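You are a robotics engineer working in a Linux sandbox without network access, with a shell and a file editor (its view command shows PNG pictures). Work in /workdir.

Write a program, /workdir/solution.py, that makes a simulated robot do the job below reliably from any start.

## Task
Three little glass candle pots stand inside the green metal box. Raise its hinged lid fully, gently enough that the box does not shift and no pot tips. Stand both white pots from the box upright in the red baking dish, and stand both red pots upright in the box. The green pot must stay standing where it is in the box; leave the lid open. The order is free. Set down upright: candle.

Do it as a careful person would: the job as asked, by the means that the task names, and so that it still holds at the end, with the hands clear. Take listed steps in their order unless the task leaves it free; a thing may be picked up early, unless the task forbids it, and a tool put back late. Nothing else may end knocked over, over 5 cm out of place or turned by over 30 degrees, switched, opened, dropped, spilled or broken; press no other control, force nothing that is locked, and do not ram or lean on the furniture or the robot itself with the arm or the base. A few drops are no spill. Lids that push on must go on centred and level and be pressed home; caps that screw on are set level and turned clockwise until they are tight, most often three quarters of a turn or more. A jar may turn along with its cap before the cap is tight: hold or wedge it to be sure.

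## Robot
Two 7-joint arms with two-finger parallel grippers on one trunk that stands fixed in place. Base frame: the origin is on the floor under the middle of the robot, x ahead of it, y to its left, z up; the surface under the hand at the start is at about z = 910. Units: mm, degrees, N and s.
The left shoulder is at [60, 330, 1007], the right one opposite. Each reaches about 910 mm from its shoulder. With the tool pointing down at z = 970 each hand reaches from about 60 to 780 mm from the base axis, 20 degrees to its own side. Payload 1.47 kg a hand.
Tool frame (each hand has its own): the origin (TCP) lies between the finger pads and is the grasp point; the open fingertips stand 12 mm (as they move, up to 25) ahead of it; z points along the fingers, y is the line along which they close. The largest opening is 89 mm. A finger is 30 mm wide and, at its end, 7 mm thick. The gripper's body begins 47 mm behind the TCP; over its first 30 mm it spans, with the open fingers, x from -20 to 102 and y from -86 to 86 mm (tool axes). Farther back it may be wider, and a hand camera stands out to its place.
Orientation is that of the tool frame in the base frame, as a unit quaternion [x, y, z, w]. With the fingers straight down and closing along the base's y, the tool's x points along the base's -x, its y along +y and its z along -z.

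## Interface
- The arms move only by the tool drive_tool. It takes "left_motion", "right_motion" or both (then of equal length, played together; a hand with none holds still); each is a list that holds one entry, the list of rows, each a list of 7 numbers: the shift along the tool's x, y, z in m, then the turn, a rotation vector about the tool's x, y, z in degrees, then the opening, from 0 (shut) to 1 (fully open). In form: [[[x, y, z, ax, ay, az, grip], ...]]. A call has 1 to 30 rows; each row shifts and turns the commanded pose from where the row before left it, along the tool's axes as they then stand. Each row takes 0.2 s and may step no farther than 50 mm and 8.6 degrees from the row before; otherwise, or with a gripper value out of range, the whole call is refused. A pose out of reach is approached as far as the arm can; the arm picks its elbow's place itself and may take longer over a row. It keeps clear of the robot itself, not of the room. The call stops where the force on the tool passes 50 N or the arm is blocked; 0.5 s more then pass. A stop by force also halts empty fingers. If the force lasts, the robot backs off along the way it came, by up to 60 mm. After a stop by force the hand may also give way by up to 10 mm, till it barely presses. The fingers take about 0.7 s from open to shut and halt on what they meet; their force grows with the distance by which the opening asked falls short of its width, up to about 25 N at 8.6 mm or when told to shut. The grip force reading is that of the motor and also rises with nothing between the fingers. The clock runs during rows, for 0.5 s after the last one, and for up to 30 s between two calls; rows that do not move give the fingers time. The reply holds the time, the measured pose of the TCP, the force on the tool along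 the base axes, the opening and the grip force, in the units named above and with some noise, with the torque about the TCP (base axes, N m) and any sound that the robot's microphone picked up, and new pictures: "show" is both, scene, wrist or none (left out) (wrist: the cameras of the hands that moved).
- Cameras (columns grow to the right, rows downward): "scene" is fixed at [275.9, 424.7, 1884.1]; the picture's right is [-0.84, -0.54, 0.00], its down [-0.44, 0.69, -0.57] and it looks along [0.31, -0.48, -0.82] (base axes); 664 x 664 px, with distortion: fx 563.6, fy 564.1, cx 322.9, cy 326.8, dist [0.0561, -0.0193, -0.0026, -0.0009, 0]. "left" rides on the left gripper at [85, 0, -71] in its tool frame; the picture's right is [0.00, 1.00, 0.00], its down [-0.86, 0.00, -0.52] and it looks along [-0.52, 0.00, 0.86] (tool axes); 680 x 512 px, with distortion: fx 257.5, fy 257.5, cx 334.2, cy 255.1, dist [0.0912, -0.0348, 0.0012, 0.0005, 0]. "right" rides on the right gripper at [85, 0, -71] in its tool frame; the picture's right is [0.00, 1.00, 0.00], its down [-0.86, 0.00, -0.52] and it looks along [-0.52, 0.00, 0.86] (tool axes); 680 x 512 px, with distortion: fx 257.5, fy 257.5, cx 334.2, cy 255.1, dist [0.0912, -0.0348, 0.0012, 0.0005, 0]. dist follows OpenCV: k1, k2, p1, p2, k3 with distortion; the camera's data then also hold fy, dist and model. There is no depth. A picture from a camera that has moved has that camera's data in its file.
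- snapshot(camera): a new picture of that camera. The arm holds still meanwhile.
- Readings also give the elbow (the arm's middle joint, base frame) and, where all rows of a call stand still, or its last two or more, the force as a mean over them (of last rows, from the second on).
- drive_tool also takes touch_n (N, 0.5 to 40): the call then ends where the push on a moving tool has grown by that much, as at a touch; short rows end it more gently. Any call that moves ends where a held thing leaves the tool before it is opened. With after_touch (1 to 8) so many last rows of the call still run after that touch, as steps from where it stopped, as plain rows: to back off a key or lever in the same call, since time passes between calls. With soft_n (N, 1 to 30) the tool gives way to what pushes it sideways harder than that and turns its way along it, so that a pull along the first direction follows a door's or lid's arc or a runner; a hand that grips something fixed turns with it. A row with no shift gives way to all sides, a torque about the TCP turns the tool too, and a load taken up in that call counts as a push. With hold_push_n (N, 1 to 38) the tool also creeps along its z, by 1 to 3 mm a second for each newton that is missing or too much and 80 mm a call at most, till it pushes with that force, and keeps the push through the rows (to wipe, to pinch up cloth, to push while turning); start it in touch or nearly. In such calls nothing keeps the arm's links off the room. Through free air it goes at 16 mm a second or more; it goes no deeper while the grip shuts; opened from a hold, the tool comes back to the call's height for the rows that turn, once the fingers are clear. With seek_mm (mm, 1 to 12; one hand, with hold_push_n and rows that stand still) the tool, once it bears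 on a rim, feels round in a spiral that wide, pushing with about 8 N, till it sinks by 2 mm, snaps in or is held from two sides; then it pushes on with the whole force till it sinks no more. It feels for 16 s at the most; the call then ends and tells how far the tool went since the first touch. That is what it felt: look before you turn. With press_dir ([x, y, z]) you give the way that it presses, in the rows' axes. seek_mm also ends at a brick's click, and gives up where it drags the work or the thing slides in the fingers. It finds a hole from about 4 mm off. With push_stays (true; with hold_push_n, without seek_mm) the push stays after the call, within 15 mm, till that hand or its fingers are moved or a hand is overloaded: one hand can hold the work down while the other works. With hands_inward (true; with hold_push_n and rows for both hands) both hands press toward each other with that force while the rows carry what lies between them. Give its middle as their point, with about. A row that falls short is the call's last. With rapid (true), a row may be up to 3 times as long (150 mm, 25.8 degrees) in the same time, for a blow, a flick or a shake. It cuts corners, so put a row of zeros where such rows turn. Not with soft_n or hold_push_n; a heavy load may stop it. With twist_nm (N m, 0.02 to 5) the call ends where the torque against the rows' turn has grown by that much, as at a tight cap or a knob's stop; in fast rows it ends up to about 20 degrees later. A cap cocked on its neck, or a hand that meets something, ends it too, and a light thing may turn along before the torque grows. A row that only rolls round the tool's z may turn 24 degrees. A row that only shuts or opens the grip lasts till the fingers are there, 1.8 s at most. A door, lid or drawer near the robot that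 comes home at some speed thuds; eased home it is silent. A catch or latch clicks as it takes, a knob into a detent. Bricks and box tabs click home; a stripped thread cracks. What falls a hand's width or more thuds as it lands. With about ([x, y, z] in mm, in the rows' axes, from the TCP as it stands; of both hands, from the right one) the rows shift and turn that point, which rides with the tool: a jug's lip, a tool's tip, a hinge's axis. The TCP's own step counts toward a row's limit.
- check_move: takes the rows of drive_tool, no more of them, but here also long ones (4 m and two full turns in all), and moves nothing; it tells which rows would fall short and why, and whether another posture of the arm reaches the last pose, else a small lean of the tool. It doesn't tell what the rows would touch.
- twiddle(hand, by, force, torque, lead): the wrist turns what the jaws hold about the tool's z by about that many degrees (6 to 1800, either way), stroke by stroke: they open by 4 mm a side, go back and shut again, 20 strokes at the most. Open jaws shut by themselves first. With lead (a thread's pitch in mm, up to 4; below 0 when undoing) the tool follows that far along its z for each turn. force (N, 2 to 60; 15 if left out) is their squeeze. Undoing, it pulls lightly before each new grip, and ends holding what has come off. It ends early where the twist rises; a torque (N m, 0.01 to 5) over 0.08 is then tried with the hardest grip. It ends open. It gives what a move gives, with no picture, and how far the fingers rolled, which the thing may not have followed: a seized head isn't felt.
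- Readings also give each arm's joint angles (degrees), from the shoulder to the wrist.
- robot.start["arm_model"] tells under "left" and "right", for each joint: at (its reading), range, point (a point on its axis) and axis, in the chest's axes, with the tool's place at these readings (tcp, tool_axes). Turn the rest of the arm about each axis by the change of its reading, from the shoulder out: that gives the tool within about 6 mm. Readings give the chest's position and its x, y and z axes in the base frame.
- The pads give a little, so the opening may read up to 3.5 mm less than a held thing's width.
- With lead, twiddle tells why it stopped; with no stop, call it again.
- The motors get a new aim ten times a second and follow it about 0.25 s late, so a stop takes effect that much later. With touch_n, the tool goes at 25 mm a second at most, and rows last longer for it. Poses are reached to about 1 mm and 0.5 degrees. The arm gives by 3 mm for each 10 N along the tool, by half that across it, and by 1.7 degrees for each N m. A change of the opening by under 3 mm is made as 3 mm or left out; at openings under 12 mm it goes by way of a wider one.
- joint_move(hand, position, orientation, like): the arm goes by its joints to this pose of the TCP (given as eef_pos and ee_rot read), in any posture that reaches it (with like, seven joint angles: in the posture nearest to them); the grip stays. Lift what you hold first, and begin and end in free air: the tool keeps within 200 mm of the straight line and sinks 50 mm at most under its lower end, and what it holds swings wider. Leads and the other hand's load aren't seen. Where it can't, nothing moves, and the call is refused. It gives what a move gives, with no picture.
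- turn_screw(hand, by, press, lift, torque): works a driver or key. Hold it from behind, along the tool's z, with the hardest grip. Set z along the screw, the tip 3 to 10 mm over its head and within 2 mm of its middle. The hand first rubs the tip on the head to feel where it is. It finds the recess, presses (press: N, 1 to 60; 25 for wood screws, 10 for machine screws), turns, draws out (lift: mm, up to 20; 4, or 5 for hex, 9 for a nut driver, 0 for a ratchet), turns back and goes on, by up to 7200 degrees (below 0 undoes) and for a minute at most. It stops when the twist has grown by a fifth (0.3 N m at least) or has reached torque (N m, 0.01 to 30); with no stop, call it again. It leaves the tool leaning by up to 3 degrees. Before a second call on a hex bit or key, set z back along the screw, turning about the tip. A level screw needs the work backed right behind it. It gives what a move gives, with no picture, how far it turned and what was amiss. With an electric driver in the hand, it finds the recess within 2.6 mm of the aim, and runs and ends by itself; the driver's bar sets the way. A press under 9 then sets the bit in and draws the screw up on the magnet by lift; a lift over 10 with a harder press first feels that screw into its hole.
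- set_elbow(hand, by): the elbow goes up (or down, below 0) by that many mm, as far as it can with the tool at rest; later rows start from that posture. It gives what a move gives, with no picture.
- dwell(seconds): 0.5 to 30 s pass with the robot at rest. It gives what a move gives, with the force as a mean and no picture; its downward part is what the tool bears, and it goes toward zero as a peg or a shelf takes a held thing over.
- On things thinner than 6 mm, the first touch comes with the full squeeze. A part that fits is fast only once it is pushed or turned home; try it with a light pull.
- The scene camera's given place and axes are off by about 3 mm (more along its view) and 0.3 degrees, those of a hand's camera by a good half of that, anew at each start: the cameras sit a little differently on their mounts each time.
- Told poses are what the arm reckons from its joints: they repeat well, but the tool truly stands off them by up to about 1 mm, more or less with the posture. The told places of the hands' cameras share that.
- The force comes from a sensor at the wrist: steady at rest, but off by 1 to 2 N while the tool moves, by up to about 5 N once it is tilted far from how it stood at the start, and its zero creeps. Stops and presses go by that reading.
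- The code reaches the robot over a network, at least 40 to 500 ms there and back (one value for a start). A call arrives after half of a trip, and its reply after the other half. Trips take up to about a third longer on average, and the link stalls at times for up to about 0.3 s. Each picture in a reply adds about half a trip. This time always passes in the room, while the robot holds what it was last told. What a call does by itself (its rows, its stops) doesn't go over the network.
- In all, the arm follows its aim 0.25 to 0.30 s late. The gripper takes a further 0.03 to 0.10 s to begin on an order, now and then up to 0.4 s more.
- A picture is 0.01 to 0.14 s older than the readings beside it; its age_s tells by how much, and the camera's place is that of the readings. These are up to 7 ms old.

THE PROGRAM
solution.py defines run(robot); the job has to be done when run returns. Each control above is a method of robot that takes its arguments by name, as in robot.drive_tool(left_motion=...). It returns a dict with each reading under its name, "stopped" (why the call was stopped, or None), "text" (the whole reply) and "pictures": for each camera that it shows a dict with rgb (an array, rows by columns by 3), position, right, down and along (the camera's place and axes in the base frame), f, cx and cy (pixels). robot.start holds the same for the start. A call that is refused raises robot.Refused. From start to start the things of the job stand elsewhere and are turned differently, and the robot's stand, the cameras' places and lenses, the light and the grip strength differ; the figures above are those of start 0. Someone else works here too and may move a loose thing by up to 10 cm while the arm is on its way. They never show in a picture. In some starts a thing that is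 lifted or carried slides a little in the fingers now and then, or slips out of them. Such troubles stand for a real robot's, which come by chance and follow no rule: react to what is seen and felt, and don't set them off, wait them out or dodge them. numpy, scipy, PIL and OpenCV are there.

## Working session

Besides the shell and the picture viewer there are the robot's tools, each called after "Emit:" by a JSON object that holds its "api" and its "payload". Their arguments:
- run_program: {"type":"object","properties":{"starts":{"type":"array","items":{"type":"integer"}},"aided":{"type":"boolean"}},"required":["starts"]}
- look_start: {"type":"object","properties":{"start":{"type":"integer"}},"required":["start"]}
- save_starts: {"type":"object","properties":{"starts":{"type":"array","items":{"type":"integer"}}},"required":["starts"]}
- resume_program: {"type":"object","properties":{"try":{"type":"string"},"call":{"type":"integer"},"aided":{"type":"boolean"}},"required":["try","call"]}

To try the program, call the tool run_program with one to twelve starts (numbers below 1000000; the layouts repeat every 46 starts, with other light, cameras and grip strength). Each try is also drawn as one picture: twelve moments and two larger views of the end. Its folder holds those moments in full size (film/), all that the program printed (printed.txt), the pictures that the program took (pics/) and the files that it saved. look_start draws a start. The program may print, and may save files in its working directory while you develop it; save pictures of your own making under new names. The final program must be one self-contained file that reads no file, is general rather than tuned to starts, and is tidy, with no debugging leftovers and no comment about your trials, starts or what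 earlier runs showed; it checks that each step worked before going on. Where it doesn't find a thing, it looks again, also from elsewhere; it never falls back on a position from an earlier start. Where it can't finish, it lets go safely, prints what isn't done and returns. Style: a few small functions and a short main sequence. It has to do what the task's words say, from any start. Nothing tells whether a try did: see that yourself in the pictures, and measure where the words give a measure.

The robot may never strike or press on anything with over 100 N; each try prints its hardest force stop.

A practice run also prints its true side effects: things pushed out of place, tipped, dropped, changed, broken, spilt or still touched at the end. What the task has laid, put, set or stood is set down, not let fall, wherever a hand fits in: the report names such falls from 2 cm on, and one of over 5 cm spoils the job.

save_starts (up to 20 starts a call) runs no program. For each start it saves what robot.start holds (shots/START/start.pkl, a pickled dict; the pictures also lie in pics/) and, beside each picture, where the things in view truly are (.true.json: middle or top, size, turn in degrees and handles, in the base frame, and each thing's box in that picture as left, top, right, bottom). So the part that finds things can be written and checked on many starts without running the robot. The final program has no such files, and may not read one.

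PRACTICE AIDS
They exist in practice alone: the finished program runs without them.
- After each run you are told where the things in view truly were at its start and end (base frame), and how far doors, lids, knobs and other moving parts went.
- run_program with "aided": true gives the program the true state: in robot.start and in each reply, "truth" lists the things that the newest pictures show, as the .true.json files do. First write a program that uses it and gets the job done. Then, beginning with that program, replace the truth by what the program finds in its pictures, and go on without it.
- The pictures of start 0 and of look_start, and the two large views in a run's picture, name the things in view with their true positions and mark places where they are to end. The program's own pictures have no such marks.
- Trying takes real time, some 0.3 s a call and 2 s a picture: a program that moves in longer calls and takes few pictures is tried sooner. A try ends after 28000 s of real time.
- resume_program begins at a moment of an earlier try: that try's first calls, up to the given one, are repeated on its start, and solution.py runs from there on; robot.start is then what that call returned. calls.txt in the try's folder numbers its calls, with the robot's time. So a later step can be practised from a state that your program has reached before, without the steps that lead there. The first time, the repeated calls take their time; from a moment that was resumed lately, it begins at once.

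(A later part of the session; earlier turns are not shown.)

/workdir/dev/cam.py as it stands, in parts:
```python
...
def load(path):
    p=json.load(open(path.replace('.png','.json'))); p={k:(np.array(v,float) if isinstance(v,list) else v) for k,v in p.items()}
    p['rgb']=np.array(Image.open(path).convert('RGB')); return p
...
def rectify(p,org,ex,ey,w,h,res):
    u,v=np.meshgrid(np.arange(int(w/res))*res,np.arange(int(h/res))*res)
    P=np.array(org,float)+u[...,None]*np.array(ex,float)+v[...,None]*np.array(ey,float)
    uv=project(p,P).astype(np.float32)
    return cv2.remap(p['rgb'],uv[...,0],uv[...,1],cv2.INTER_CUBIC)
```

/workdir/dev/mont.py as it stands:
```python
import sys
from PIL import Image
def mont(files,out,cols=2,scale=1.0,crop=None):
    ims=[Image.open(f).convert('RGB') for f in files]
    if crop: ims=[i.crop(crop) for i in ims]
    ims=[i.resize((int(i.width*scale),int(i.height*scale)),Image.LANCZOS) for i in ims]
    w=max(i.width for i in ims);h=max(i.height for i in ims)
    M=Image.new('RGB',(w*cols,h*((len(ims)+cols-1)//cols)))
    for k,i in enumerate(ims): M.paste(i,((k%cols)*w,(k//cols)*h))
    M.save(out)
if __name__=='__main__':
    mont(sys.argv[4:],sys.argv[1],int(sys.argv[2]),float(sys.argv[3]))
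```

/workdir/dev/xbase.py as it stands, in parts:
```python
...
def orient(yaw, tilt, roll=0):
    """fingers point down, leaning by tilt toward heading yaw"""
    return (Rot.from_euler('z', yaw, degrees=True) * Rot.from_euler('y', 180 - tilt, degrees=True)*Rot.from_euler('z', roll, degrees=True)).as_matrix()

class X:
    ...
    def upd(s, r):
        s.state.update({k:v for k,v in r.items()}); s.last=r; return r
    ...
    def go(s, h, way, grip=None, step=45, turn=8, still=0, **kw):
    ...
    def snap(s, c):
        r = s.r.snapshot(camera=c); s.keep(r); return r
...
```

Emit:
{"api": "run_program", "payload": {"starts": [0], "aided": true}}

```text
start 0: the program ran to its end; ended at 46 s after 25 calls; force stops 0; side effects: none; picture: runs/005_start0/film.png
truly, at the start (base frame, mm): cash box lid middle [630.0, 0.0, 986.0], turned to -0.0 degrees (shut 0.0, open 105.0); dish top [509.0, -330.0, 915.0], turned -171.0 degrees; votive candle middle [861.0, 195.0, 937.0], turned 151.0 degrees; votive candle middle [725.0, 281.0, 937.0], turned 115.0 degrees; baking dish middle [509.0, -330.0, 939.0], turned -171.0 degrees
truly, at the end (base frame, mm): cash box lid middle [765.0, -1.0, 1044.0], turned to 105.0 degrees (shut 0.0, open 105.0); votive candle middle [636.0, 75.0, 941.0], turned 0.0 degrees; dish top [509.0, -330.0, 915.0], turned -171.0 degrees; votive candle middle [635.0, -75.0, 941.0], turned 0.0 degrees; votive candle middle [861.0, 195.0, 937.0], turned 151.0 degrees; cash box top [635.0, 0.0, 914.0], turned -90.0 degrees; votive candle middle [725.0, 281.0, 937.0], turned 115.0 degrees; votive candle middle [635.0, 0.0, 941.0], turned 0.0 degrees; cash box middle [635.0, 0.0, 936.0], turned -90.0 degrees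; pepper shaker middle [822.0, -270.0, 948.0], turned 0.0 degrees; baking dish middle [509.0, -330.0, 939.0], turned -171.0 degrees; blind vane four middle [879.0, 66.0, 1552.0], turned to 0.0 degrees (shut 0.0, open 70.0); blind vane five middle [879.0, -12.0, 1552.0], turned to 0.0 degrees (shut 0.0, open 70.0); pull-out bread board middle [584.0, 160.0, 777.0], slid to 0.0 (shut 0.0, open 300.0); blind vane three middle [879.0, 144.0, 1552.0], turned to 0.0 degrees (shut 0.0, open 70.0); blind vane six middle [879.0, -90.0, 1552.0], turned to 0.0 degrees (shut 0.0, open 70.0)
truly, parts that move: cash box lid turns from 0 (shut) to 105 (open) degrees: -0 at the start, -0 to 105 on the way, 105 at the end; pull-out bread board slides from 0 (shut) to 300 (open) mm: 0 at the start, 0 to 0 on the way, 0 at the end; utensil drawer slides from 0 (shut) to 390 (open) mm: 0 at the start, 0 to 0 on the way, 0 at the end; blind vane four turns from 0 (shut) to 70 (open) degrees: 0 at the start, 0 to 0 on the way, 0 at the end; blind vane five turns from 0 (shut) to 70 (open) degrees: 0 at the start, 0 to 0 on the way, 0 at the end; blind vane three turns from 0 (shut) to 70 (open) degrees: 0 at the start, 0 to 0 on the way, 0 at the end; blind vane six turns from 0 (shut) to 70 (open) degrees: 0 at the start, 0 to 0 on the way, 0 at the end
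-0.6, 0.3, -1.8] gap 88.8 0.0 stop None q [16.9, 1.8, 17.8, 113.4, -54.9, 32.6, -16.3]
   lid 28.2 [721.0, 0.0, 964.0] [0.01, 1.0, 0.0] [[571.0, 1.0, 1051.0]]
left t 29.6 at [ 616.2   28.2 1103. ] err [-0.5  0.2 -0.1] 0.16 F [-0.7, 0.7, -1.2] gap 88.8 0.4 stop None q [16.5, 4.0, 17.7, 108.0, -51.5, 34.4, -21.4]
   lid 38.2 [721.0, 0.0, 964.0] [0.01, 1.0, 0.0] [[589.0, 1.0, 1076.0]]
left t 32.2 at [ 638.5   28.3 1121.7] err [0.2 0.3 0.6] 0.3 F [-0.6, 0.1, -0.9] gap 88.8 0.6 stop None q [15.7, 8.2, 18.4, 99.1, -42.2, 39.9, -31.7]
   lid 48.0 [721.0, 0.0, 964.0] [0.01, 1.0, 0.0] [[610.0, 1.0, 1097.0]]
left t 34.8 at [ 662.8   28.1 1135.3] err [-0.1  0.1 -0.1] 0.18 F [-0.4, 0.2, -0.6] gap 88.8 0.8 stop None q [15.2, 14.0, 19.2, 88.4, -36.5, 46.6, -39.7]
   lid 57.3 [721.0, 0.0, 964.0] [0.01, 1.0, 0.0] [[633.0, 0.0, 1113.0]]
left t 37.4 at [ 689.7   28.1 1145.2] err [-0.1  0.1 -0.2] 0.66 F [-0.2, -0.2, -0.4] gap 88.8 0.0 stop None q [15.4, 21.3, 19.8, 75.6, -32.6, 54.1, -45.5]
   lid 66.8 [721.0, 0.0, 964.0] [0.01, 1.0, 0.0] [[659.0, 0.0, 1126.0]]
left t 39.4 at [ 704.2   27.5 1148.9] err [ 0.3 -0.5  0.2] 0.55 F [0.0, -0.3, -0.1] gap 88.8 0.1 stop None q [16.8, 27.0, 19.8, 65.4, -31.8, 60.8, -49.0]
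   lid 71.6 [721.0, 0.0, 964.0] [0.01, 1.0, 0.0] [[672.0, 0.0, 1131.0]]
left t 41.3 at [ 718.    28.  1150.6] err [-0.2  0.  -0.3] 0.26 F [-0.2, -0.1, -0.2] gap 88.8 0.0 stop None q [17.4, 31.9, 20.0, 56.9, -30.5, 64.9, -52.1]
   lid 76.3 [721.0, 0.0, 964.0] [0.01, 1.0, 0.0] [[686.0, 0.0, 1134.0]]
left t 43.4 at [ 733.    28.3 1151.9] err [0.2 0.3 0. ] 0.41 F [0.2, -0.1, -0.1] gap 88.8 0.1 stop None q [19.7, 39.3, 19.4, 43.8, -30.1, 71.2, -55.0]
   lid 105.0 [721.0, 0.0, 964.0] [0.01, 1.0, 0.0] [[772.0, -1.0, 1130.0]]
left t 44.7 at [ 740.1   28.5 1151.5] err [-7.4  0.5 -0.1] 0.75 F [0.3, -0.1, 0.3] gap 88.8 0.0 stop None q [25.0, 50.1, 14.5, 23.2, -27.0, 80.5, -60.1]
   lid 105.0 [721.0, 0.0, 964.0] [0.01, 1.0, 0.0] [[772.0, -1.0, 1130.0]]
left t 45.5 at [ 740.    28.4 1151.2] err [-22.1   0.4   1.1] 2.75 F [0.2, -0.2, -0.1] gap 88.8 0.2 stop None q [25.0, 50.1, 14.5, 23.2, -27.0, 80.6, -60.1]
   lid 105.0 [721.0, 0.0, 964.0] [0.01, 1.0, 0.0] [[772.0, -1.0, 1130.0]]
left t 46.3 at [ 740.2   28.5 1150.9] err [-36.4   0.5   3.5] 4.75 F [0.1, -0.2, -0.2] gap 88.8 0.1 stop None q [25.7, 52.1, 14.0, 19.6, -26.8, 82.0, -60.8]
   lid 105.0 [721.0, 0.0, 964.0] [0.01, 1.0, 0.0] [[772.0, -1.0, 1130.0]]
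   lid 105.0 [721.0, 0.0, 964.0] [0.01, 1.0, 0.0] [[772.0, -1.0, 1130.0]]
```

```bash
cd /workdir/runs/005_start0; head -32 printed.txt | cut -c1-200; ls pics | grep png | tr '\n' ' '; cd /workdir; R=runs/005_start0/pics; python3 dev/mont.py pics/m.png 3 0.9 $(ls $R/*png | tail -n +4)
```

```text
left t 3.0 at [ 468.2   27.9 1150.7] err [ 0.2 -0.1  0.7] 0.16 F [-0.1, -0.4, 0.3] gap 88.8 0.1 stop None q [26.4, -6.0, 14.8, 98.8, -12.2, 72.1, -46.5]
   lid -0.0 [718.0, 0.0, 964.0] [0.0, 1.0, 0.0] [[545.0, 0.0, 970.0]]
left t 4.8 at [ 542.    28.5 1005.5] err [-0.3  0.5 -0.2] 0.09 F [0.2, -0.2, -0.4] gap 88.8 0.1 stop None q [18.6, -1.1, 18.6, 126.3, -69.2, 29.4, 2.6]
   lid -0.0 [718.0, 0.0, 964.0] [0.0, 1.0, 0.0] [[545.0, 0.0, 970.0]]
left t 6.4 at [555.5  28.1 998.1] err [ 0.2  0.1 -0.6] 0.09 F [0.1, 0.0, -0.4] gap 88.8 0.0 stop None q [18.1, 1.6, 18.2, 124.4, -71.4, 29.0, 3.8]
   lid -0.0 [718.0, 0.0, 964.0] [0.0, 1.0, 0.0] [[545.0, 0.0, 970.0]]
left t 8.2 at [566.1  27.9 998.9] err [-0.2 -0.1  0.2] 0.09 F [0.2, 0.0, -0.3] gap 88.8 0.1 stop None q [17.8, 3.1, 17.9, 122.6, -71.5, 28.8, 3.0]
   lid -0.0 [718.0, 0.0, 964.0] [0.0, 1.0, 0.0] [[545.0, 0.0, 970.0]]
left t 9.6 at [ 566.7   27.4 1001.3] err [ 0.4 -0.6 -0.4] 0.65 F [0.0, 0.0, -0.2] gap 88.8 0.2 stop None q [17.8, 3.1, 18.0, 122.2, -69.9, 29.2, 2.0]
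   lid -0.0 [718.0, 0.0, 964.0] [0.0, 1.0, 0.0] [[545.0, 0.0, 970.0]]
left t 11.3 at [ 565.8   28.8 1007.7] err [-0.4  0.8  0. ] 0.42 F [-2.3, 0.4, -4.3] gap 88.8 0.6 stop None q [17.8, 2.2, 18.0, 122.5, -70.0, 29.2, 1.2]
   lid 1.0 [719.0, 0.0, 964.0] [0.0, 1.0, 0.0] [[546.0, 1.0, 974.0]]
left t 13.4 at [ 566.1   27.6 1016.8] err [-0.5 -0.4  0.2] 0.27 F [-0.7, 1.1, -2.4] gap 88.8 0.1 stop None q [17.7, 1.6, 18.1, 121.9, -66.8, 29.5, -1.7]
   lid 4.0 [719.0, 0.0, 964.0] [0.0, 1.0, 0.0] [[546.0, 1.0, 982.0]]
left t 15.3 at [ 567.4   28.  1028.4] err [-0.3  0.  -0.1] 0.35 F [-1.5, -1.3, -2.0] gap 88.8 0.0 stop None q [17.7, 0.8, 18.1, 121.2, -64.1, 29.9, -4.5]
   lid 7.8 [719.0, 0.0, 964.0] [0.0, 1.0, 0.0] [[548.0, 1.0, 994.0]]
left t 17.2 at [ 578.8   28.5 1032.3] err [-0.4  0.5 -0.5] 0.27 F [-3.1, 0.2, -1.7] gap 88.8 0.1 stop None q [17.3, 2.2, 17.7, 119.4, -64.6, 29.6, -5.0]
   lid 11.0 [721.0, 0.0, 964.0] [0.01, 1.0, 0.0] [[552.0, 1.0, 1003.0]]
left t 19.5 at [ 586.4   27.7 1056.6] err [ 1.1 -0.3  0.8] 0.41 F [-0.7, 0.8, -1.9] gap 88.8 0.3 stop None q [17.1, 1.7, 17.8, 116.9, -60.2, 30.9, -10.1]
   lid 19.4 [721.0, 0.0, 964.0] [0.01, 1.0, 0.0] [[560.0, 1.0, 1027.0]]
left t 21.9 at [ 595.6   27.6 1081. ] err [-0.7 -0.4 -0.4] 0.32 F [-0.7, -1.2, -2.0] gap 88.8 0.2 stop None q [17.0, 1.8, 17.9, 113.3, -54.3, 32.9, -16.8]
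   lid 28.0 [721.0, 0.0, 964.0] [0.01, 1.0, 0.0] [[571.0, 1.0, 1051.0]]
left t 24.5 at [ 611.8   27.8 1105.3] err [ 0.2 -0.2  0.6] 0.46 F [-1.0, -0.1, -1.2] gap 88.8 0.2 stop None q [16.8, 3.4, 17.9, 108.3, -51.8, 35.4, -20.9]
   lid 37.8 [721.0, 0.0, 964.0] [0.01, 1.0, 0.0] [[588.0, 1.0, 1075.0]]
   lid 37.8 [721.0, 0.0, 964.0] [0.01, 1.0, 0.0] [[588.0, 1.0, 1075.0]]
left t 27.0 at [ 596.4   28.2 1081. ] err [ 0.1  0.2 -0.4] 0.17 F [-0.6, 0.3, -1.8] gap 88.8 0.0 stop None q [16.9, 1.8, 17.8, 113.4, -54.9, 32.6, -16.3]
   lid 28.2 [721.0, 0.0, 964.0] [0.01, 1.0, 0.0] [[571.0, 1.0, 1051.0]]
left t 29.6 at [ 616.2   28.2 1103. ] err [-0.5  0.2 -0.1] 0.16 F [-0.7, 0.7, -1.2] gap 88.8 0.4 stop None q [16.5, 4.0, 17.7, 108.0, -51.5, 34.4, -21.4]
   lid 38.2 [721.0, 0.0, 964.0] [0.01, 1.0, 0.0] [[589.0, 1.0, 1076.0]]
left t 32.2 at [ 638.5   28.3 1121.7] err [0.2 0.3 0.6] 0.3 F [-0.6, 0.1, -0.9] gap 88.8 0.6 stop None q [15.7, 8.2, 18.4, 99.1, -42.2, 39.9, -31.7]
   lid 48.0 [721.0, 0.0, 964.0] [0.01, 1.0, 0.0] [[610.0, 1.0, 1097.0]]
left t 34.8 at [ 662.8   28.1 1135.3] err [-0.1  0.1 -0.1] 0.18 F [-0.4, 0.2, -0.6] gap 88.8 0.8 stop None q [15.2, 14.0, 19.2, 88.4, -36.5, 46.6, -39.7]
000_left.png 000_right.png 000_scene.png 002_left.png 005_left.png 007_left.png 010_left.png 016_left.png 018_left.png 022_left.png 026_left.png 031_left.png 032_scene.png 
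```

View /workdir/pics/m.png

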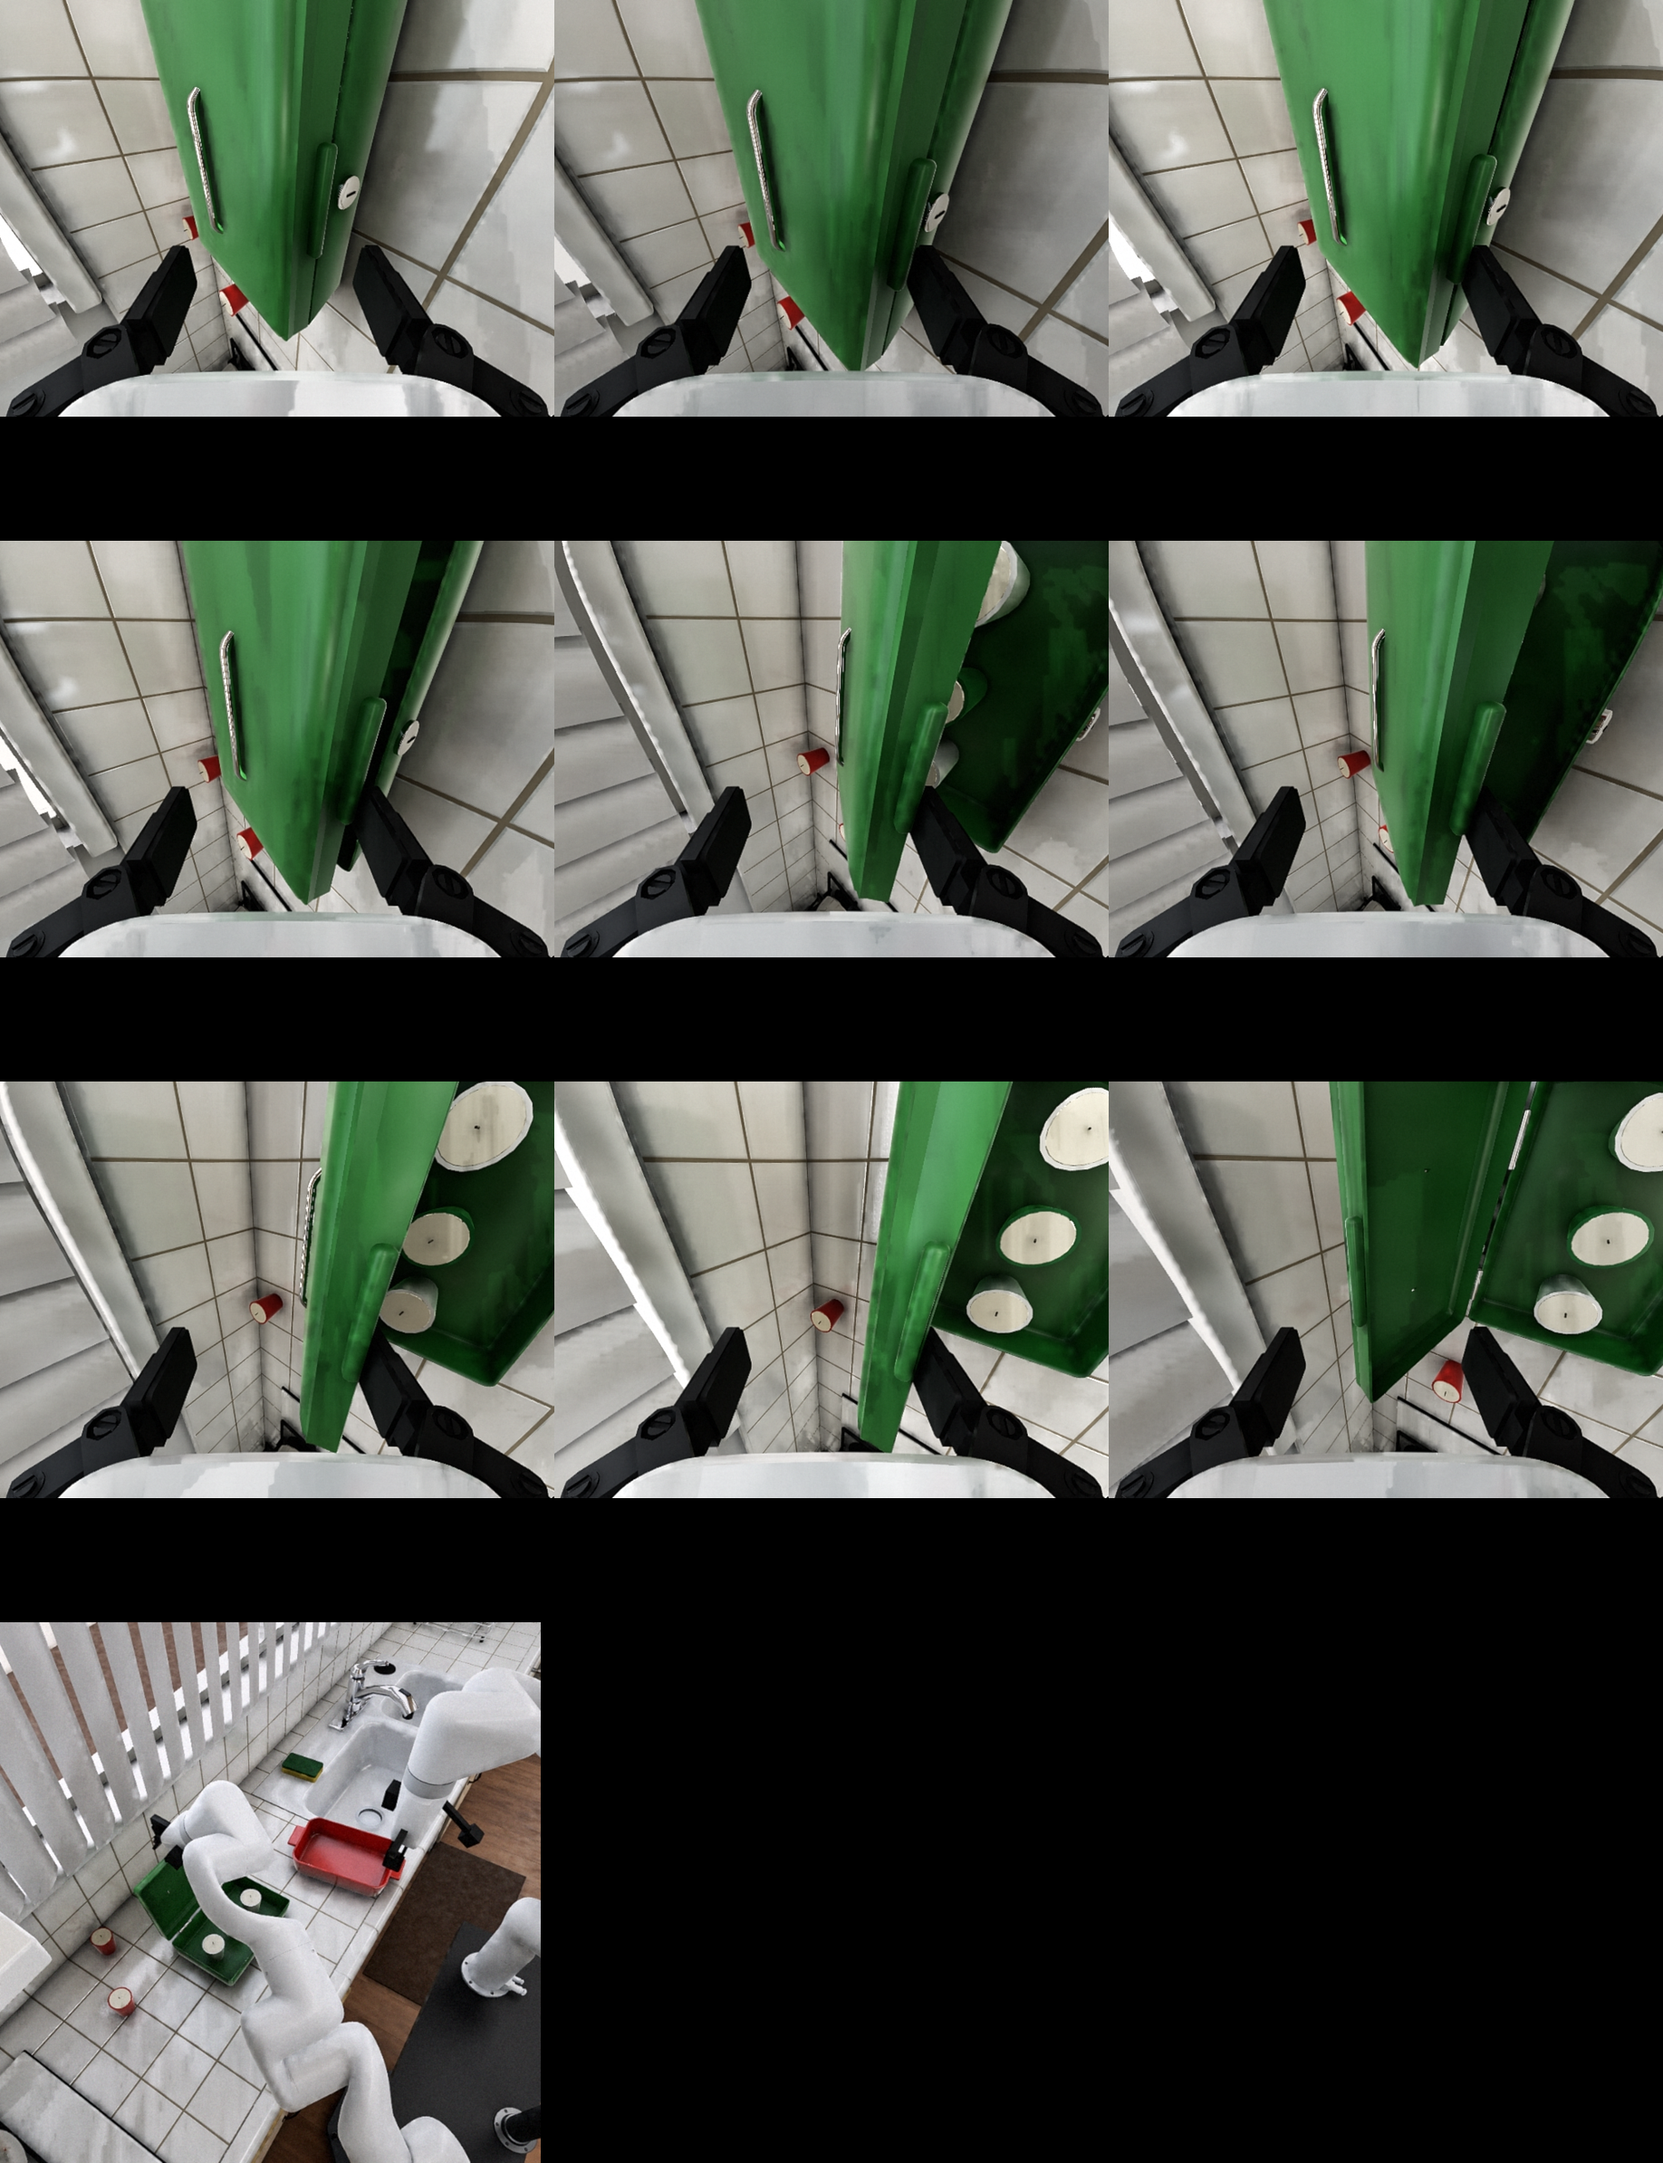

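```bash
cd /workdir; cat > dev/kin.py <<'E'
import numpy as np, pickle,re,sys
from scipy.spatial.transform import Rotation as Rot
sys.path.insert(0,'dev')
from xbase import orient
OFF=np.array([[0,0,0],[0,0,0],[0,0,293],[52.5,0,0],[-77.5,0,342.5],[0,0,0],[-76,0,97.]])
def fk(h,q):
    s=-1 if h=='left' else 1
    p=np.array([60,-330*s,1007.]);R=np.eye(3);P=[];A=[]
    for i in range(7):
        p=p+R@OFF[i]; ax=np.array([0,0,s]) if i%2==0 else np.array([0,1,0])
        P.append(p);A.append(R@ax);R=R@Rot.from_rotvec(ax*np.radians(q[i])).as_matrix()
    return p+R@[0,0,149.8],R@np.diag([-1,-1,1]),np.array(P),np.array(A)
def follow(h,q,p1,R1,w=np.ones(7),n=30,k=0,q0=None):
    q=np.array(q,float);p0,R0,_,_=fk(h,q);rv=Rot.from_matrix(R1@R0.T).as_rotvec()
    for i in range(1,n+1):
        pt=p0+(p1-p0)*i/n;Rt=Rot.from_rotvec(rv*i/n).as_matrix()@R0
        for it in range(2):
            p,R,P,A=fk(h,q)
            J=np.vstack([np.cross(A,p-P).T/1000,A.T])*w
            e=np.r_[(pt-p)/1000,Rot.from_matrix(Rt@R.T).as_rotvec()]
            q+=np.degrees(w*(J.T@np.linalg.solve(J@J.T+1e-6*np.eye(6),e)))
    return q
if __name__=='__main__':
    np.set_printoptions(precision=1,suppress=True,linewidth=200)
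    q=[37.6,-12.6,1.6,67.6,0.6,125.0,-140.5]
    for f in ['runs/005_start0/printed.txt']:
      for l in open(f):
        m=re.search(r' q (\[.*\])',l)
        if m:
            q1=np.array(eval(m.group(1)));p,R,_,_=fk('left',q1)
            print(p,q1,follow('left',q,p,R)-q1);q=q1
E
python3 dev/kin.py
cat > dev/e3.py <<'E'
def run(robot):
    x = X(robot)
    x.go('right',[([400,-300,1250],orient(30,20,-90))])
    x.go('right',[([450,-330,1250],orient(30,20,-180))],show='wrist')
    x.go('left',[([400,250,1250],orient(0,10,-90))])
    x.go('left',[([450,250,1250],orient(0,20,-180))],show='wrist')
    x.go('left',[([600,250,1100],orient(0,45,-180))],show='wrist')
    x.go('left',[([700,250,1100],orient(0,75,-180))],show='wrist')
    x.go('left',[([450,60,1100],orient(-40,20,-180))])
    x.go('left',[([450,60,1100],orient(-90,0,-180))])
    x.go('right',[([450,-180,1080],orient(30,30,-180)),([450,-160,1080],orient(60,70,-180))],show='wrist')
    x.go('left',[([450,60,1100],orient(-120,0,-180))],still=2)
    x.snap('right')
    x.go('left',[],grip=0.65,still=5)
    x.snap('right')
    x.go('left',[([450,60,1100],orient(-30,0,-180))],still=2)
    x.snap('right')
    r=x.upd(robot.set_elbow(hand='right',by=200)); print(r['text'])
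    r=x.upd(robot.set_elbow(hand='left',by=200)); print(r['text'])
E
cat dev/xbase.py dev/e3.py > solution.py
```

```text
[ 468.    28.1 1150.2] [ 26.4  -6.   14.8  98.8 -12.2  72.1 -46.5] [ 0.3  0.  -0.3 -0.  -0.   0.   0. ]
[ 542.2   28.5 1005.2] [ 18.6  -1.1  18.6 126.3 -69.2  29.4   2.6] [ 0.5  0.  -0.5 -0.  -0.   0.   0. ]
[555.5  28.6 997.9] [ 18.1   1.6  18.2 124.4 -71.4  29.    3.8] [ 0.1 -0.  -0.1  0.   0.  -0.  -0. ]
[566.   27.7 999.5] [ 17.8   3.1  17.9 122.6 -71.5  28.8   3. ] [ 0. -0. -0.  0.  0. -0. -0.]
[ 566.6   27.4 1001.7] [ 17.8   3.1  18.  122.2 -69.9  29.2   2. ] [ 0. -0. -0.  0.  0. -0. -0.]
[ 565.5   28.3 1008.1] [ 17.8   2.2  18.  122.5 -70.   29.2   1.2] [-0.  0.  0. -0. -0.  0.  0.]
[ 566.2   27.9 1017. ] [ 17.7   1.6  18.1 121.9 -66.8  29.5  -1.7] [ 0. -0. -0.  0.  0. -0. -0.]
[ 567.4   27.6 1029. ] [ 17.7   0.8  18.1 121.2 -64.1  29.9  -4.5] [-0.  0.  0. -0. -0.  0.  0.]
[ 579.2   28.6 1032.3] [ 17.3   2.2  17.7 119.4 -64.6  29.6  -5. ] [ 0. -0. -0.  0.  0. -0. -0.]
[ 586.6   28.4 1055.9] [ 17.1   1.7  17.8 116.9 -60.2  30.9 -10.1] [ 0. -0. -0.  0.  0. -0. -0.]
[ 595.2   27.2 1080.9] [ 17.    1.8  17.9 113.3 -54.3  32.9 -16.8] [-0.1  0.   0.1 -0.  -0.   0.   0. ]
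[ 611.8   27.9 1105.1] [ 16.8   3.4  17.9 108.3 -51.8  35.4 -20.9] [ 0. -0. -0.  0.  0. -0. -0.]
[ 596.3   28.2 1081. ] [ 16.9   1.8  17.8 113.4 -54.9  32.6 -16.3] [-0.  0.  0. -0. -0.  0.  0.]
[ 616.    27.7 1103.3] [ 16.5   4.   17.7 108.  -51.5  34.4 -21.4] [ 0. -0. -0.  0.  0. -0. -0.]
[ 638.3   28.3 1121.7] [ 15.7   8.2  18.4  99.1 -42.2  39.9 -31.7] [-0.  0.  0. -0. -0.  0.  0.]
[ 663.3   28.7 1135. ] [ 15.2  14.   19.2  88.4 -36.5  46.6 -39.7] [-0.  0.  0. -0. -0.  0.  0.]
[ 689.8   28.4 1144.5] [ 15.4  21.3  19.8  75.6 -32.6  54.1 -45.5] [-0.1  0.   0.1 -0.  -0.   0.   0. ]
[ 704.3   28.1 1148.7] [ 16.8  27.   19.8  65.4 -31.8  60.8 -49. ] [-0.  0.  0. -0. -0.  0.  0.]
[ 718.    28.5 1151. ] [ 17.4  31.9  20.   56.9 -30.5  64.9 -52.1] [-0.  0.  0. -0. -0.  0.  0.]
[ 733.2   28.6 1151.9] [ 19.7  39.3  19.4  43.8 -30.1  71.2 -55. ] [-0.   0.   0.1 -0.  -0.   0.   0. ]
[ 739.9   28.  1152. ] [ 25.   50.1  14.5  23.2 -27.   80.5 -60.1] [-0.5  0.4  2.8 -0.5 -2.6  0.5  0.3]
[ 739.6   28.2 1151.7] [ 25.   50.1  14.5  23.2 -27.   80.6 -60.1] [ 0. -0. -0.  0.  0. -0. -0.]
[ 740.    28.3 1150.5] [ 25.7  52.1  14.   19.6 -26.8  82.  -60.8] [-1.2 -2.9  1.1  5.6 -0.5 -2.2  1.1]
```

Emit:
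{"api": "run_program", "payload": {"starts": [0]}}

```text
start 0: the program ran to its end; ended at 29 s after 17 calls; force stops 0; side effects: none; picture: runs/006_start0/film.png
truly, at the start (base frame, mm): cash box lid middle [630.0, 0.0, 986.0], turned to -0.0 degrees (shut 0.0, open 105.0); dish top [509.0, -330.0, 915.0], turned -171.0 degrees; votive candle middle [861.0, 195.0, 937.0], turned 151.0 degrees; votive candle middle [725.0, 281.0, 937.0], turned 115.0 degrees; baking dish middle [509.0, -330.0, 939.0], turned -171.0 degrees
truly, at the end (base frame, mm): cash box lid middle [630.0, 0.0, 986.0], turned to -0.0 degrees (shut 0.0, open 105.0); dish top [509.0, -330.0, 915.0], turned -171.0 degrees; votive candle middle [861.0, 195.0, 937.0], turned 151.0 degrees; votive candle middle [725.0, 281.0, 937.0], turned 115.0 degrees; cash box middle [632.0, 0.0, 936.0], turned -90.0 degrees; baking dish middle [509.0, -330.0, 939.0], turned -171.0 degrees; pull-out bread board middle [584.0, 160.0, 777.0], slid to 0.0 (shut 0.0, open 300.0); utensil drawer middle [540.0, 125.0, 674.0], slid to 0.0 (shut 0.0, open 390.0)
truly, parts that move: cash box lid turns from 0 (shut) to 105 (open) degrees: -0 at the start, -0 to -0 on the way, -0 at the end; pull-out bread board slides from 0 (shut) to 300 (open) mm: 0 at the start, 0 to 0 on the way, 0 at the end; utensil drawer slides from 0 (shut) to 390 (open) mm: 0 at the start, 0 to 0 on the way, 0 at the end
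250.4 1100. ] err [-0.1  0.4  0. ] 0.46 F [0.2, -0.4, -0.1] gap 88.8 0.1 stop None q [-108.0, -21.9, 107.9, 127.9, -8.7, -31.1, 28.0]
left t 16.8 at [ 451.1   59.2 1099.6] err [ 1.1 -0.8 -0.4] 0.4 F [0.1, -0.1, -0.1] gap 88.8 0.1 stop None q [26.3, -16.4, 6.6, 118.6, 5.1, 57.7, -8.7]
left t 18.7 at [ 450.6   59.4 1099.3] err [ 0.6 -0.6 -0.7] 0.41 F [-0.1, 0.0, -0.5] gap 88.8 0.0 stop None q [30.0, -0.1, 4.7, 95.3, 0.0, 85.1, -55.6]
right t 19.5 at [ 384.1 -251.7 1249.5] err [-65.9 -91.7 169.5] 159.31 F [0.2, 0.1, 0.4] gap 88.8 0.0 stop None q [154.4, -72.3, -15.1, 90.9, -73.6, 155.8, -175.2]
left t 22.1 at [ 448.5   59.  1100.2] err [-1.5 -1.   0.2] 0.2 F [0.0, -0.2, -0.3] gap 88.8 0.0 stop None q [29.9, -0.4, 5.0, 95.5, 0.1, 85.0, -85.0]
left t 24.0 at [ 448.5   59.1 1100.2] F [0.0, -0.1, -0.2] gap 58.0 0.1 stop None
left t 27.5 at [ 449.8   60.3 1100.4] err [-0.2  0.3  0.4] 0.29 F [0.0, 0.1, -0.2] gap 58.0 0.1 stop None q [28.6, -0.5, 6.1, 95.7, 0.0, 84.8, 4.5]
time: 28.4
left_eef_pos: [449.8, 60.3, 1100.5]
left_ee_rot: [0.965, -0.261, 0.001, -0.001]
left_ft_force: [-0.1, 0.0, -0.3]
left_moment: [0.0, -0.01, 0.0]
left_finger_gap: 58.0
left_gripper_force: 0.0
left_joint angles: [28.6, -0.6, 6.1, 95.7, 0.0, 84.8, 4.5]
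left_elbow: [100.9, 301.0, 1300.0]
right_eef_pos: [384.1, -251.7, 1249.5]
right_ee_rot: [-0.615, 0.778, -0.061, 0.11]
right_ft_force: [0.0, 0.0, 0.3]
right_moment: [0.01, 0.02, 0.0]
right_finger_gap: 88.8
right_gripper_force: 0.0
right_joint angles: [154.4, -72.3, -15.1, 90.9, -73.6, 155.7, -175.2]
right_elbow: [303.9, -431.9, 1144.9]
right hand out of reach, approached as far as the arm can: row 1
chest position: [-0.1, -0.2, 1006.9]
chest axes: [[1.0, 0.0, 0.0], [0.0, 1.0, 0.0], [0.0, 0.0, 1.0]]
time: 29.3
left_eef_pos: [449.8, 60.3, 1100.5]
left_ee_rot: [0.965, -0.261, 0.001, -0.001]
left_ft_force: [0.0, 0.0, -0.2]
left_moment: [0.0, 0.0, 0.0]
left_finger_gap: 58.0
left_gripper_force: 0.0
left_joint angles: [28.6, -0.6, 6.1, 95.7, 0.0, 84.8, 4.5]
left_elbow: [100.9, 301.0, 1300.0]
left hand out of reach, approached as far as the arm can: row 1
right_eef_pos: [384.1, -251.7, 1249.5]
right_ee_rot: [-0.615, 0.778, -0.061, 0.11]
right_ft_force: [0.2, 0.0, 0.5]
right_moment: [0.01, 0.05, 0.0]
right_finger_gap: 88.8
right_gripper_force: 0.0
right_joint angles: [154.4, -72.3, -15.1, 90.9, -73.6, 155.7, -175.2]
right_elbow: [303.9, -431.9, 1144.9]
chest position: [-0.1, -0.2, 1006.9]
chest axes: [[1.0, 0.0, 0.0], [0.0, 1.0, 0.0], [0.0, 0.0, 1.0]]
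```

```bash
cd /workdir; cat > dev/e3.py <<'E'
def run(robot):
    x = X(robot)
    x.go('right',[([400,-300,1250],orient(0,10,90))])
    x.go('right',[([450,-330,1250],orient(0,20,180))],show='wrist')
    x.go('left',[([400,250,1250],orient(0,10,-90))])
    x.go('left',[([450,250,1250],orient(0,20,-180))],show='wrist')
    x.go('left',[([450,60,1100],orient(-90,0,-180))])
    x.go('right',[([450,-180,1080],orient(30,30,180)),([450,-180,1080],orient(55,75,180))],show='wrist')
    x.go('left',[([480,60,1100],orient(60,0,-180))],still=2)
    x.snap('right')
    x.go('left',[],grip=0.65,still=5)
    x.snap('right')
    x.go('left',[([480,60,1100],orient(-30,0,-180))],still=2)
    x.snap('right')
E
cat dev/xbase.py dev/e3.py > solution.py
```

```text
(no output)
```

Emit:
{"api": "run_program", "payload": {"starts": [0]}}

```text
start 0: the program ran to its end; ended at 29 s after 12 calls; force stops 0; side effects: none; picture: runs/007_start0/film.png
truly, at the start (base frame, mm): cash box lid middle [630.0, 0.0, 986.0], turned to -0.0 degrees (shut 0.0, open 105.0); dish top [509.0, -330.0, 915.0], turned -171.0 degrees; votive candle middle [861.0, 195.0, 937.0], turned 151.0 degrees; votive candle middle [725.0, 281.0, 937.0], turned 115.0 degrees; baking dish middle [509.0, -330.0, 939.0], turned -171.0 degrees
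truly, at the end (base frame, mm): cash box lid middle [630.0, 0.0, 986.0], turned to -0.0 degrees (shut 0.0, open 105.0); dish top [509.0, -330.0, 915.0], turned -171.0 degrees; votive candle middle [861.0, 195.0, 937.0], turned 151.0 degrees; votive candle middle [725.0, 281.0, 937.0], turned 115.0 degrees; baking dish middle [509.0, -330.0, 939.0], turned -171.0 degrees; cash box middle [632.0, 0.0, 936.0], turned -90.0 degrees; pull-out bread board middle [584.0, 160.0, 777.0], slid to 0.0 (shut 0.0, open 300.0); pepper shaker middle [822.0, -270.0, 948.0], turned 0.0 degrees; utensil drawer middle [540.0, 125.0, 674.0], slid to 0.0 (shut 0.0, open 390.0)
truly, parts that move: cash box lid turns from 0 (shut) to 105 (open) degrees: -0 at the start, -0 to -0 on the way, -0 at the end; pull-out bread board slides from 0 (shut) to 300 (open) mm: 0 at the start, 0 to 0 on the way, 0 at the end; utensil drawer slides from 0 (shut) to 390 (open) mm: 0 at the start, 0 to 0 on the way, 0 at the end
right t 3.0 at [ 400.3 -300.2 1249.6] err [ 0.3 -0.2 -0.4] 0.28 F [-0.1, 0.4, 0.3] gap 88.8 0.1 stop None q [45.2, -28.2, -23.3, 95.0, -15.0, 101.6, -70.7]
right t 6.0 at [ 449.6 -329.7 1250.7] err [-0.4  0.3  0.7] 0.31 F [-0.1, 0.1, 0.7] gap 88.8 0.1 stop None q [23.8, -26.8, -15.0, 100.6, -9.7, 85.3, 8.4]
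left t 9.0 at [ 399.6  250.1 1250.9] err [-0.4  0.1  0.9] 0.33 F [-0.4, 0.1, -0.1] gap 88.8 0.0 stop None q [16.5, -23.1, -0.7, 94.3, -3.3, 99.2, -74.7]
left t 11.9 at [ 450.5  249.7 1249.6] err [ 0.5 -0.3 -0.4] 0.27 F [-0.1, 0.1, -0.2] gap 88.8 0.1 stop None q [-1.0, -23.9, 10.2, 99.1, 1.3, 84.7, 9.3]
left t 15.0 at [ 448.6   59.5 1099.4] err [-1.4 -0.5 -0.6] 0.18 F [0.0, 0.3, 0.2] gap 88.8 0.1 stop None q [18.4, -0.6, 16.4, 95.8, 0.1, 84.8, -55.4]
right t 18.3 at [ 449.9 -180.8 1078.9] err [-0.1 -0.8 -1.1] 0.26 F [0.6, 0.1, 0.2] gap 88.8 0.0 stop None q [67.4, -67.7, -60.4, 164.7, -2.9, 1.5, -53.7]
left t 23.1 at [ 480.5   59.2 1099. ] err [ 0.5 -0.8 -1. ] 0.27 F [0.0, 0.0, -0.1] gap 88.8 0.2 stop None q [19.8, 5.0, 13.7, 89.4, -1.0, 85.9, 93.4]
left t 25.0 at [ 480.1   60.2 1098.9] F [0.1, 0.1, -0.1] gap 58.0 0.0 stop None
left t 28.5 at [ 481.1   60.2 1100.3] err [1.1 0.2 0.3] 0.12 F [0.0, -0.1, -0.1] gap 58.0 0.1 stop None q [17.0, 4.9, 16.7, 89.4, -1.3, 85.8, 3.6]
```

```bash
cd /workdir; ls runs/007_start0/pics runs/006_start0/pics | grep png | tr '\n' ' '; cat > dev/t1.py <<'E'
import sys,glob; sys.path.insert(0,'dev')
from cam import *
from xbase import orient
R='runs/007_start0/pics/'
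f=sorted(glob.glob(R+'*right.png'))[-3:]
out=[]
for fn,(p0,hd,ax) in zip(f,[((480.5,59.2,1099),60,1),((480.1,60.2,1098.9),60,1),((481.1,60.2,1100.3),-30,0)]):
    p=load(fn);T=orient(hd,0,-180)
    im=rectify(p,np.array(p0)+T[:,ax]*-120+T[:,2]*-200,T[:,ax],T[:,2],240,240,0.4)
    im=(255*(im/255.)**0.6).astype(np.uint8)
    for k in range(0,241,20):
        cv2.line(im,(int(k/.4),0),(int(k/.4),600),(255,0,255),1) if k%40==0 else 0
        cv2.line(im,(0,int(k/.4)),(600,int(k/.4)),(255,0,255),1) if k%40==0 else 0
        cv2.putText(im,str(k-120),(int(k/.4),12),0,.4,(255,255,0));cv2.putText(im,str(k-200),(0,int(k/.4)),0,.4,(255,255,0))
    out.append(im); print(T.T@(p['position']-p0))
top=np.hstack(out)
g=[load(x)['rgb'] for x in [sorted(glob.glob(R+'*right.png'))[1],sorted(glob.glob(R+'*left.png'))[1],sorted(glob.glob('runs/006_start0/pics/*left.png'))[3]]]
bot=cv2.resize(np.hstack(g),(1800,452),interpolation=cv2.INTER_AREA)
Image.fromarray(np.vstack([top,bot])).save('pics/m.png')
E
python3 dev/t1.py
```

```text
000_left.png 000_right.png 000_scene.png 002_right.png 005_left.png 006_left.png 007_left.png 012_right.png 014_right.png 017_right.png 019_right.png 000_left.png 000_right.png 000_scene.png 002_right.png 005_left.png 008_right.png 011_right.png 014_right.png 016_right.png [-269.70147241   89.6633469   -80.8       ]
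[-270.28089528   90.45975707  -80.9       ]
[ 89.59373166 270.78089528 -79.5       ]
```

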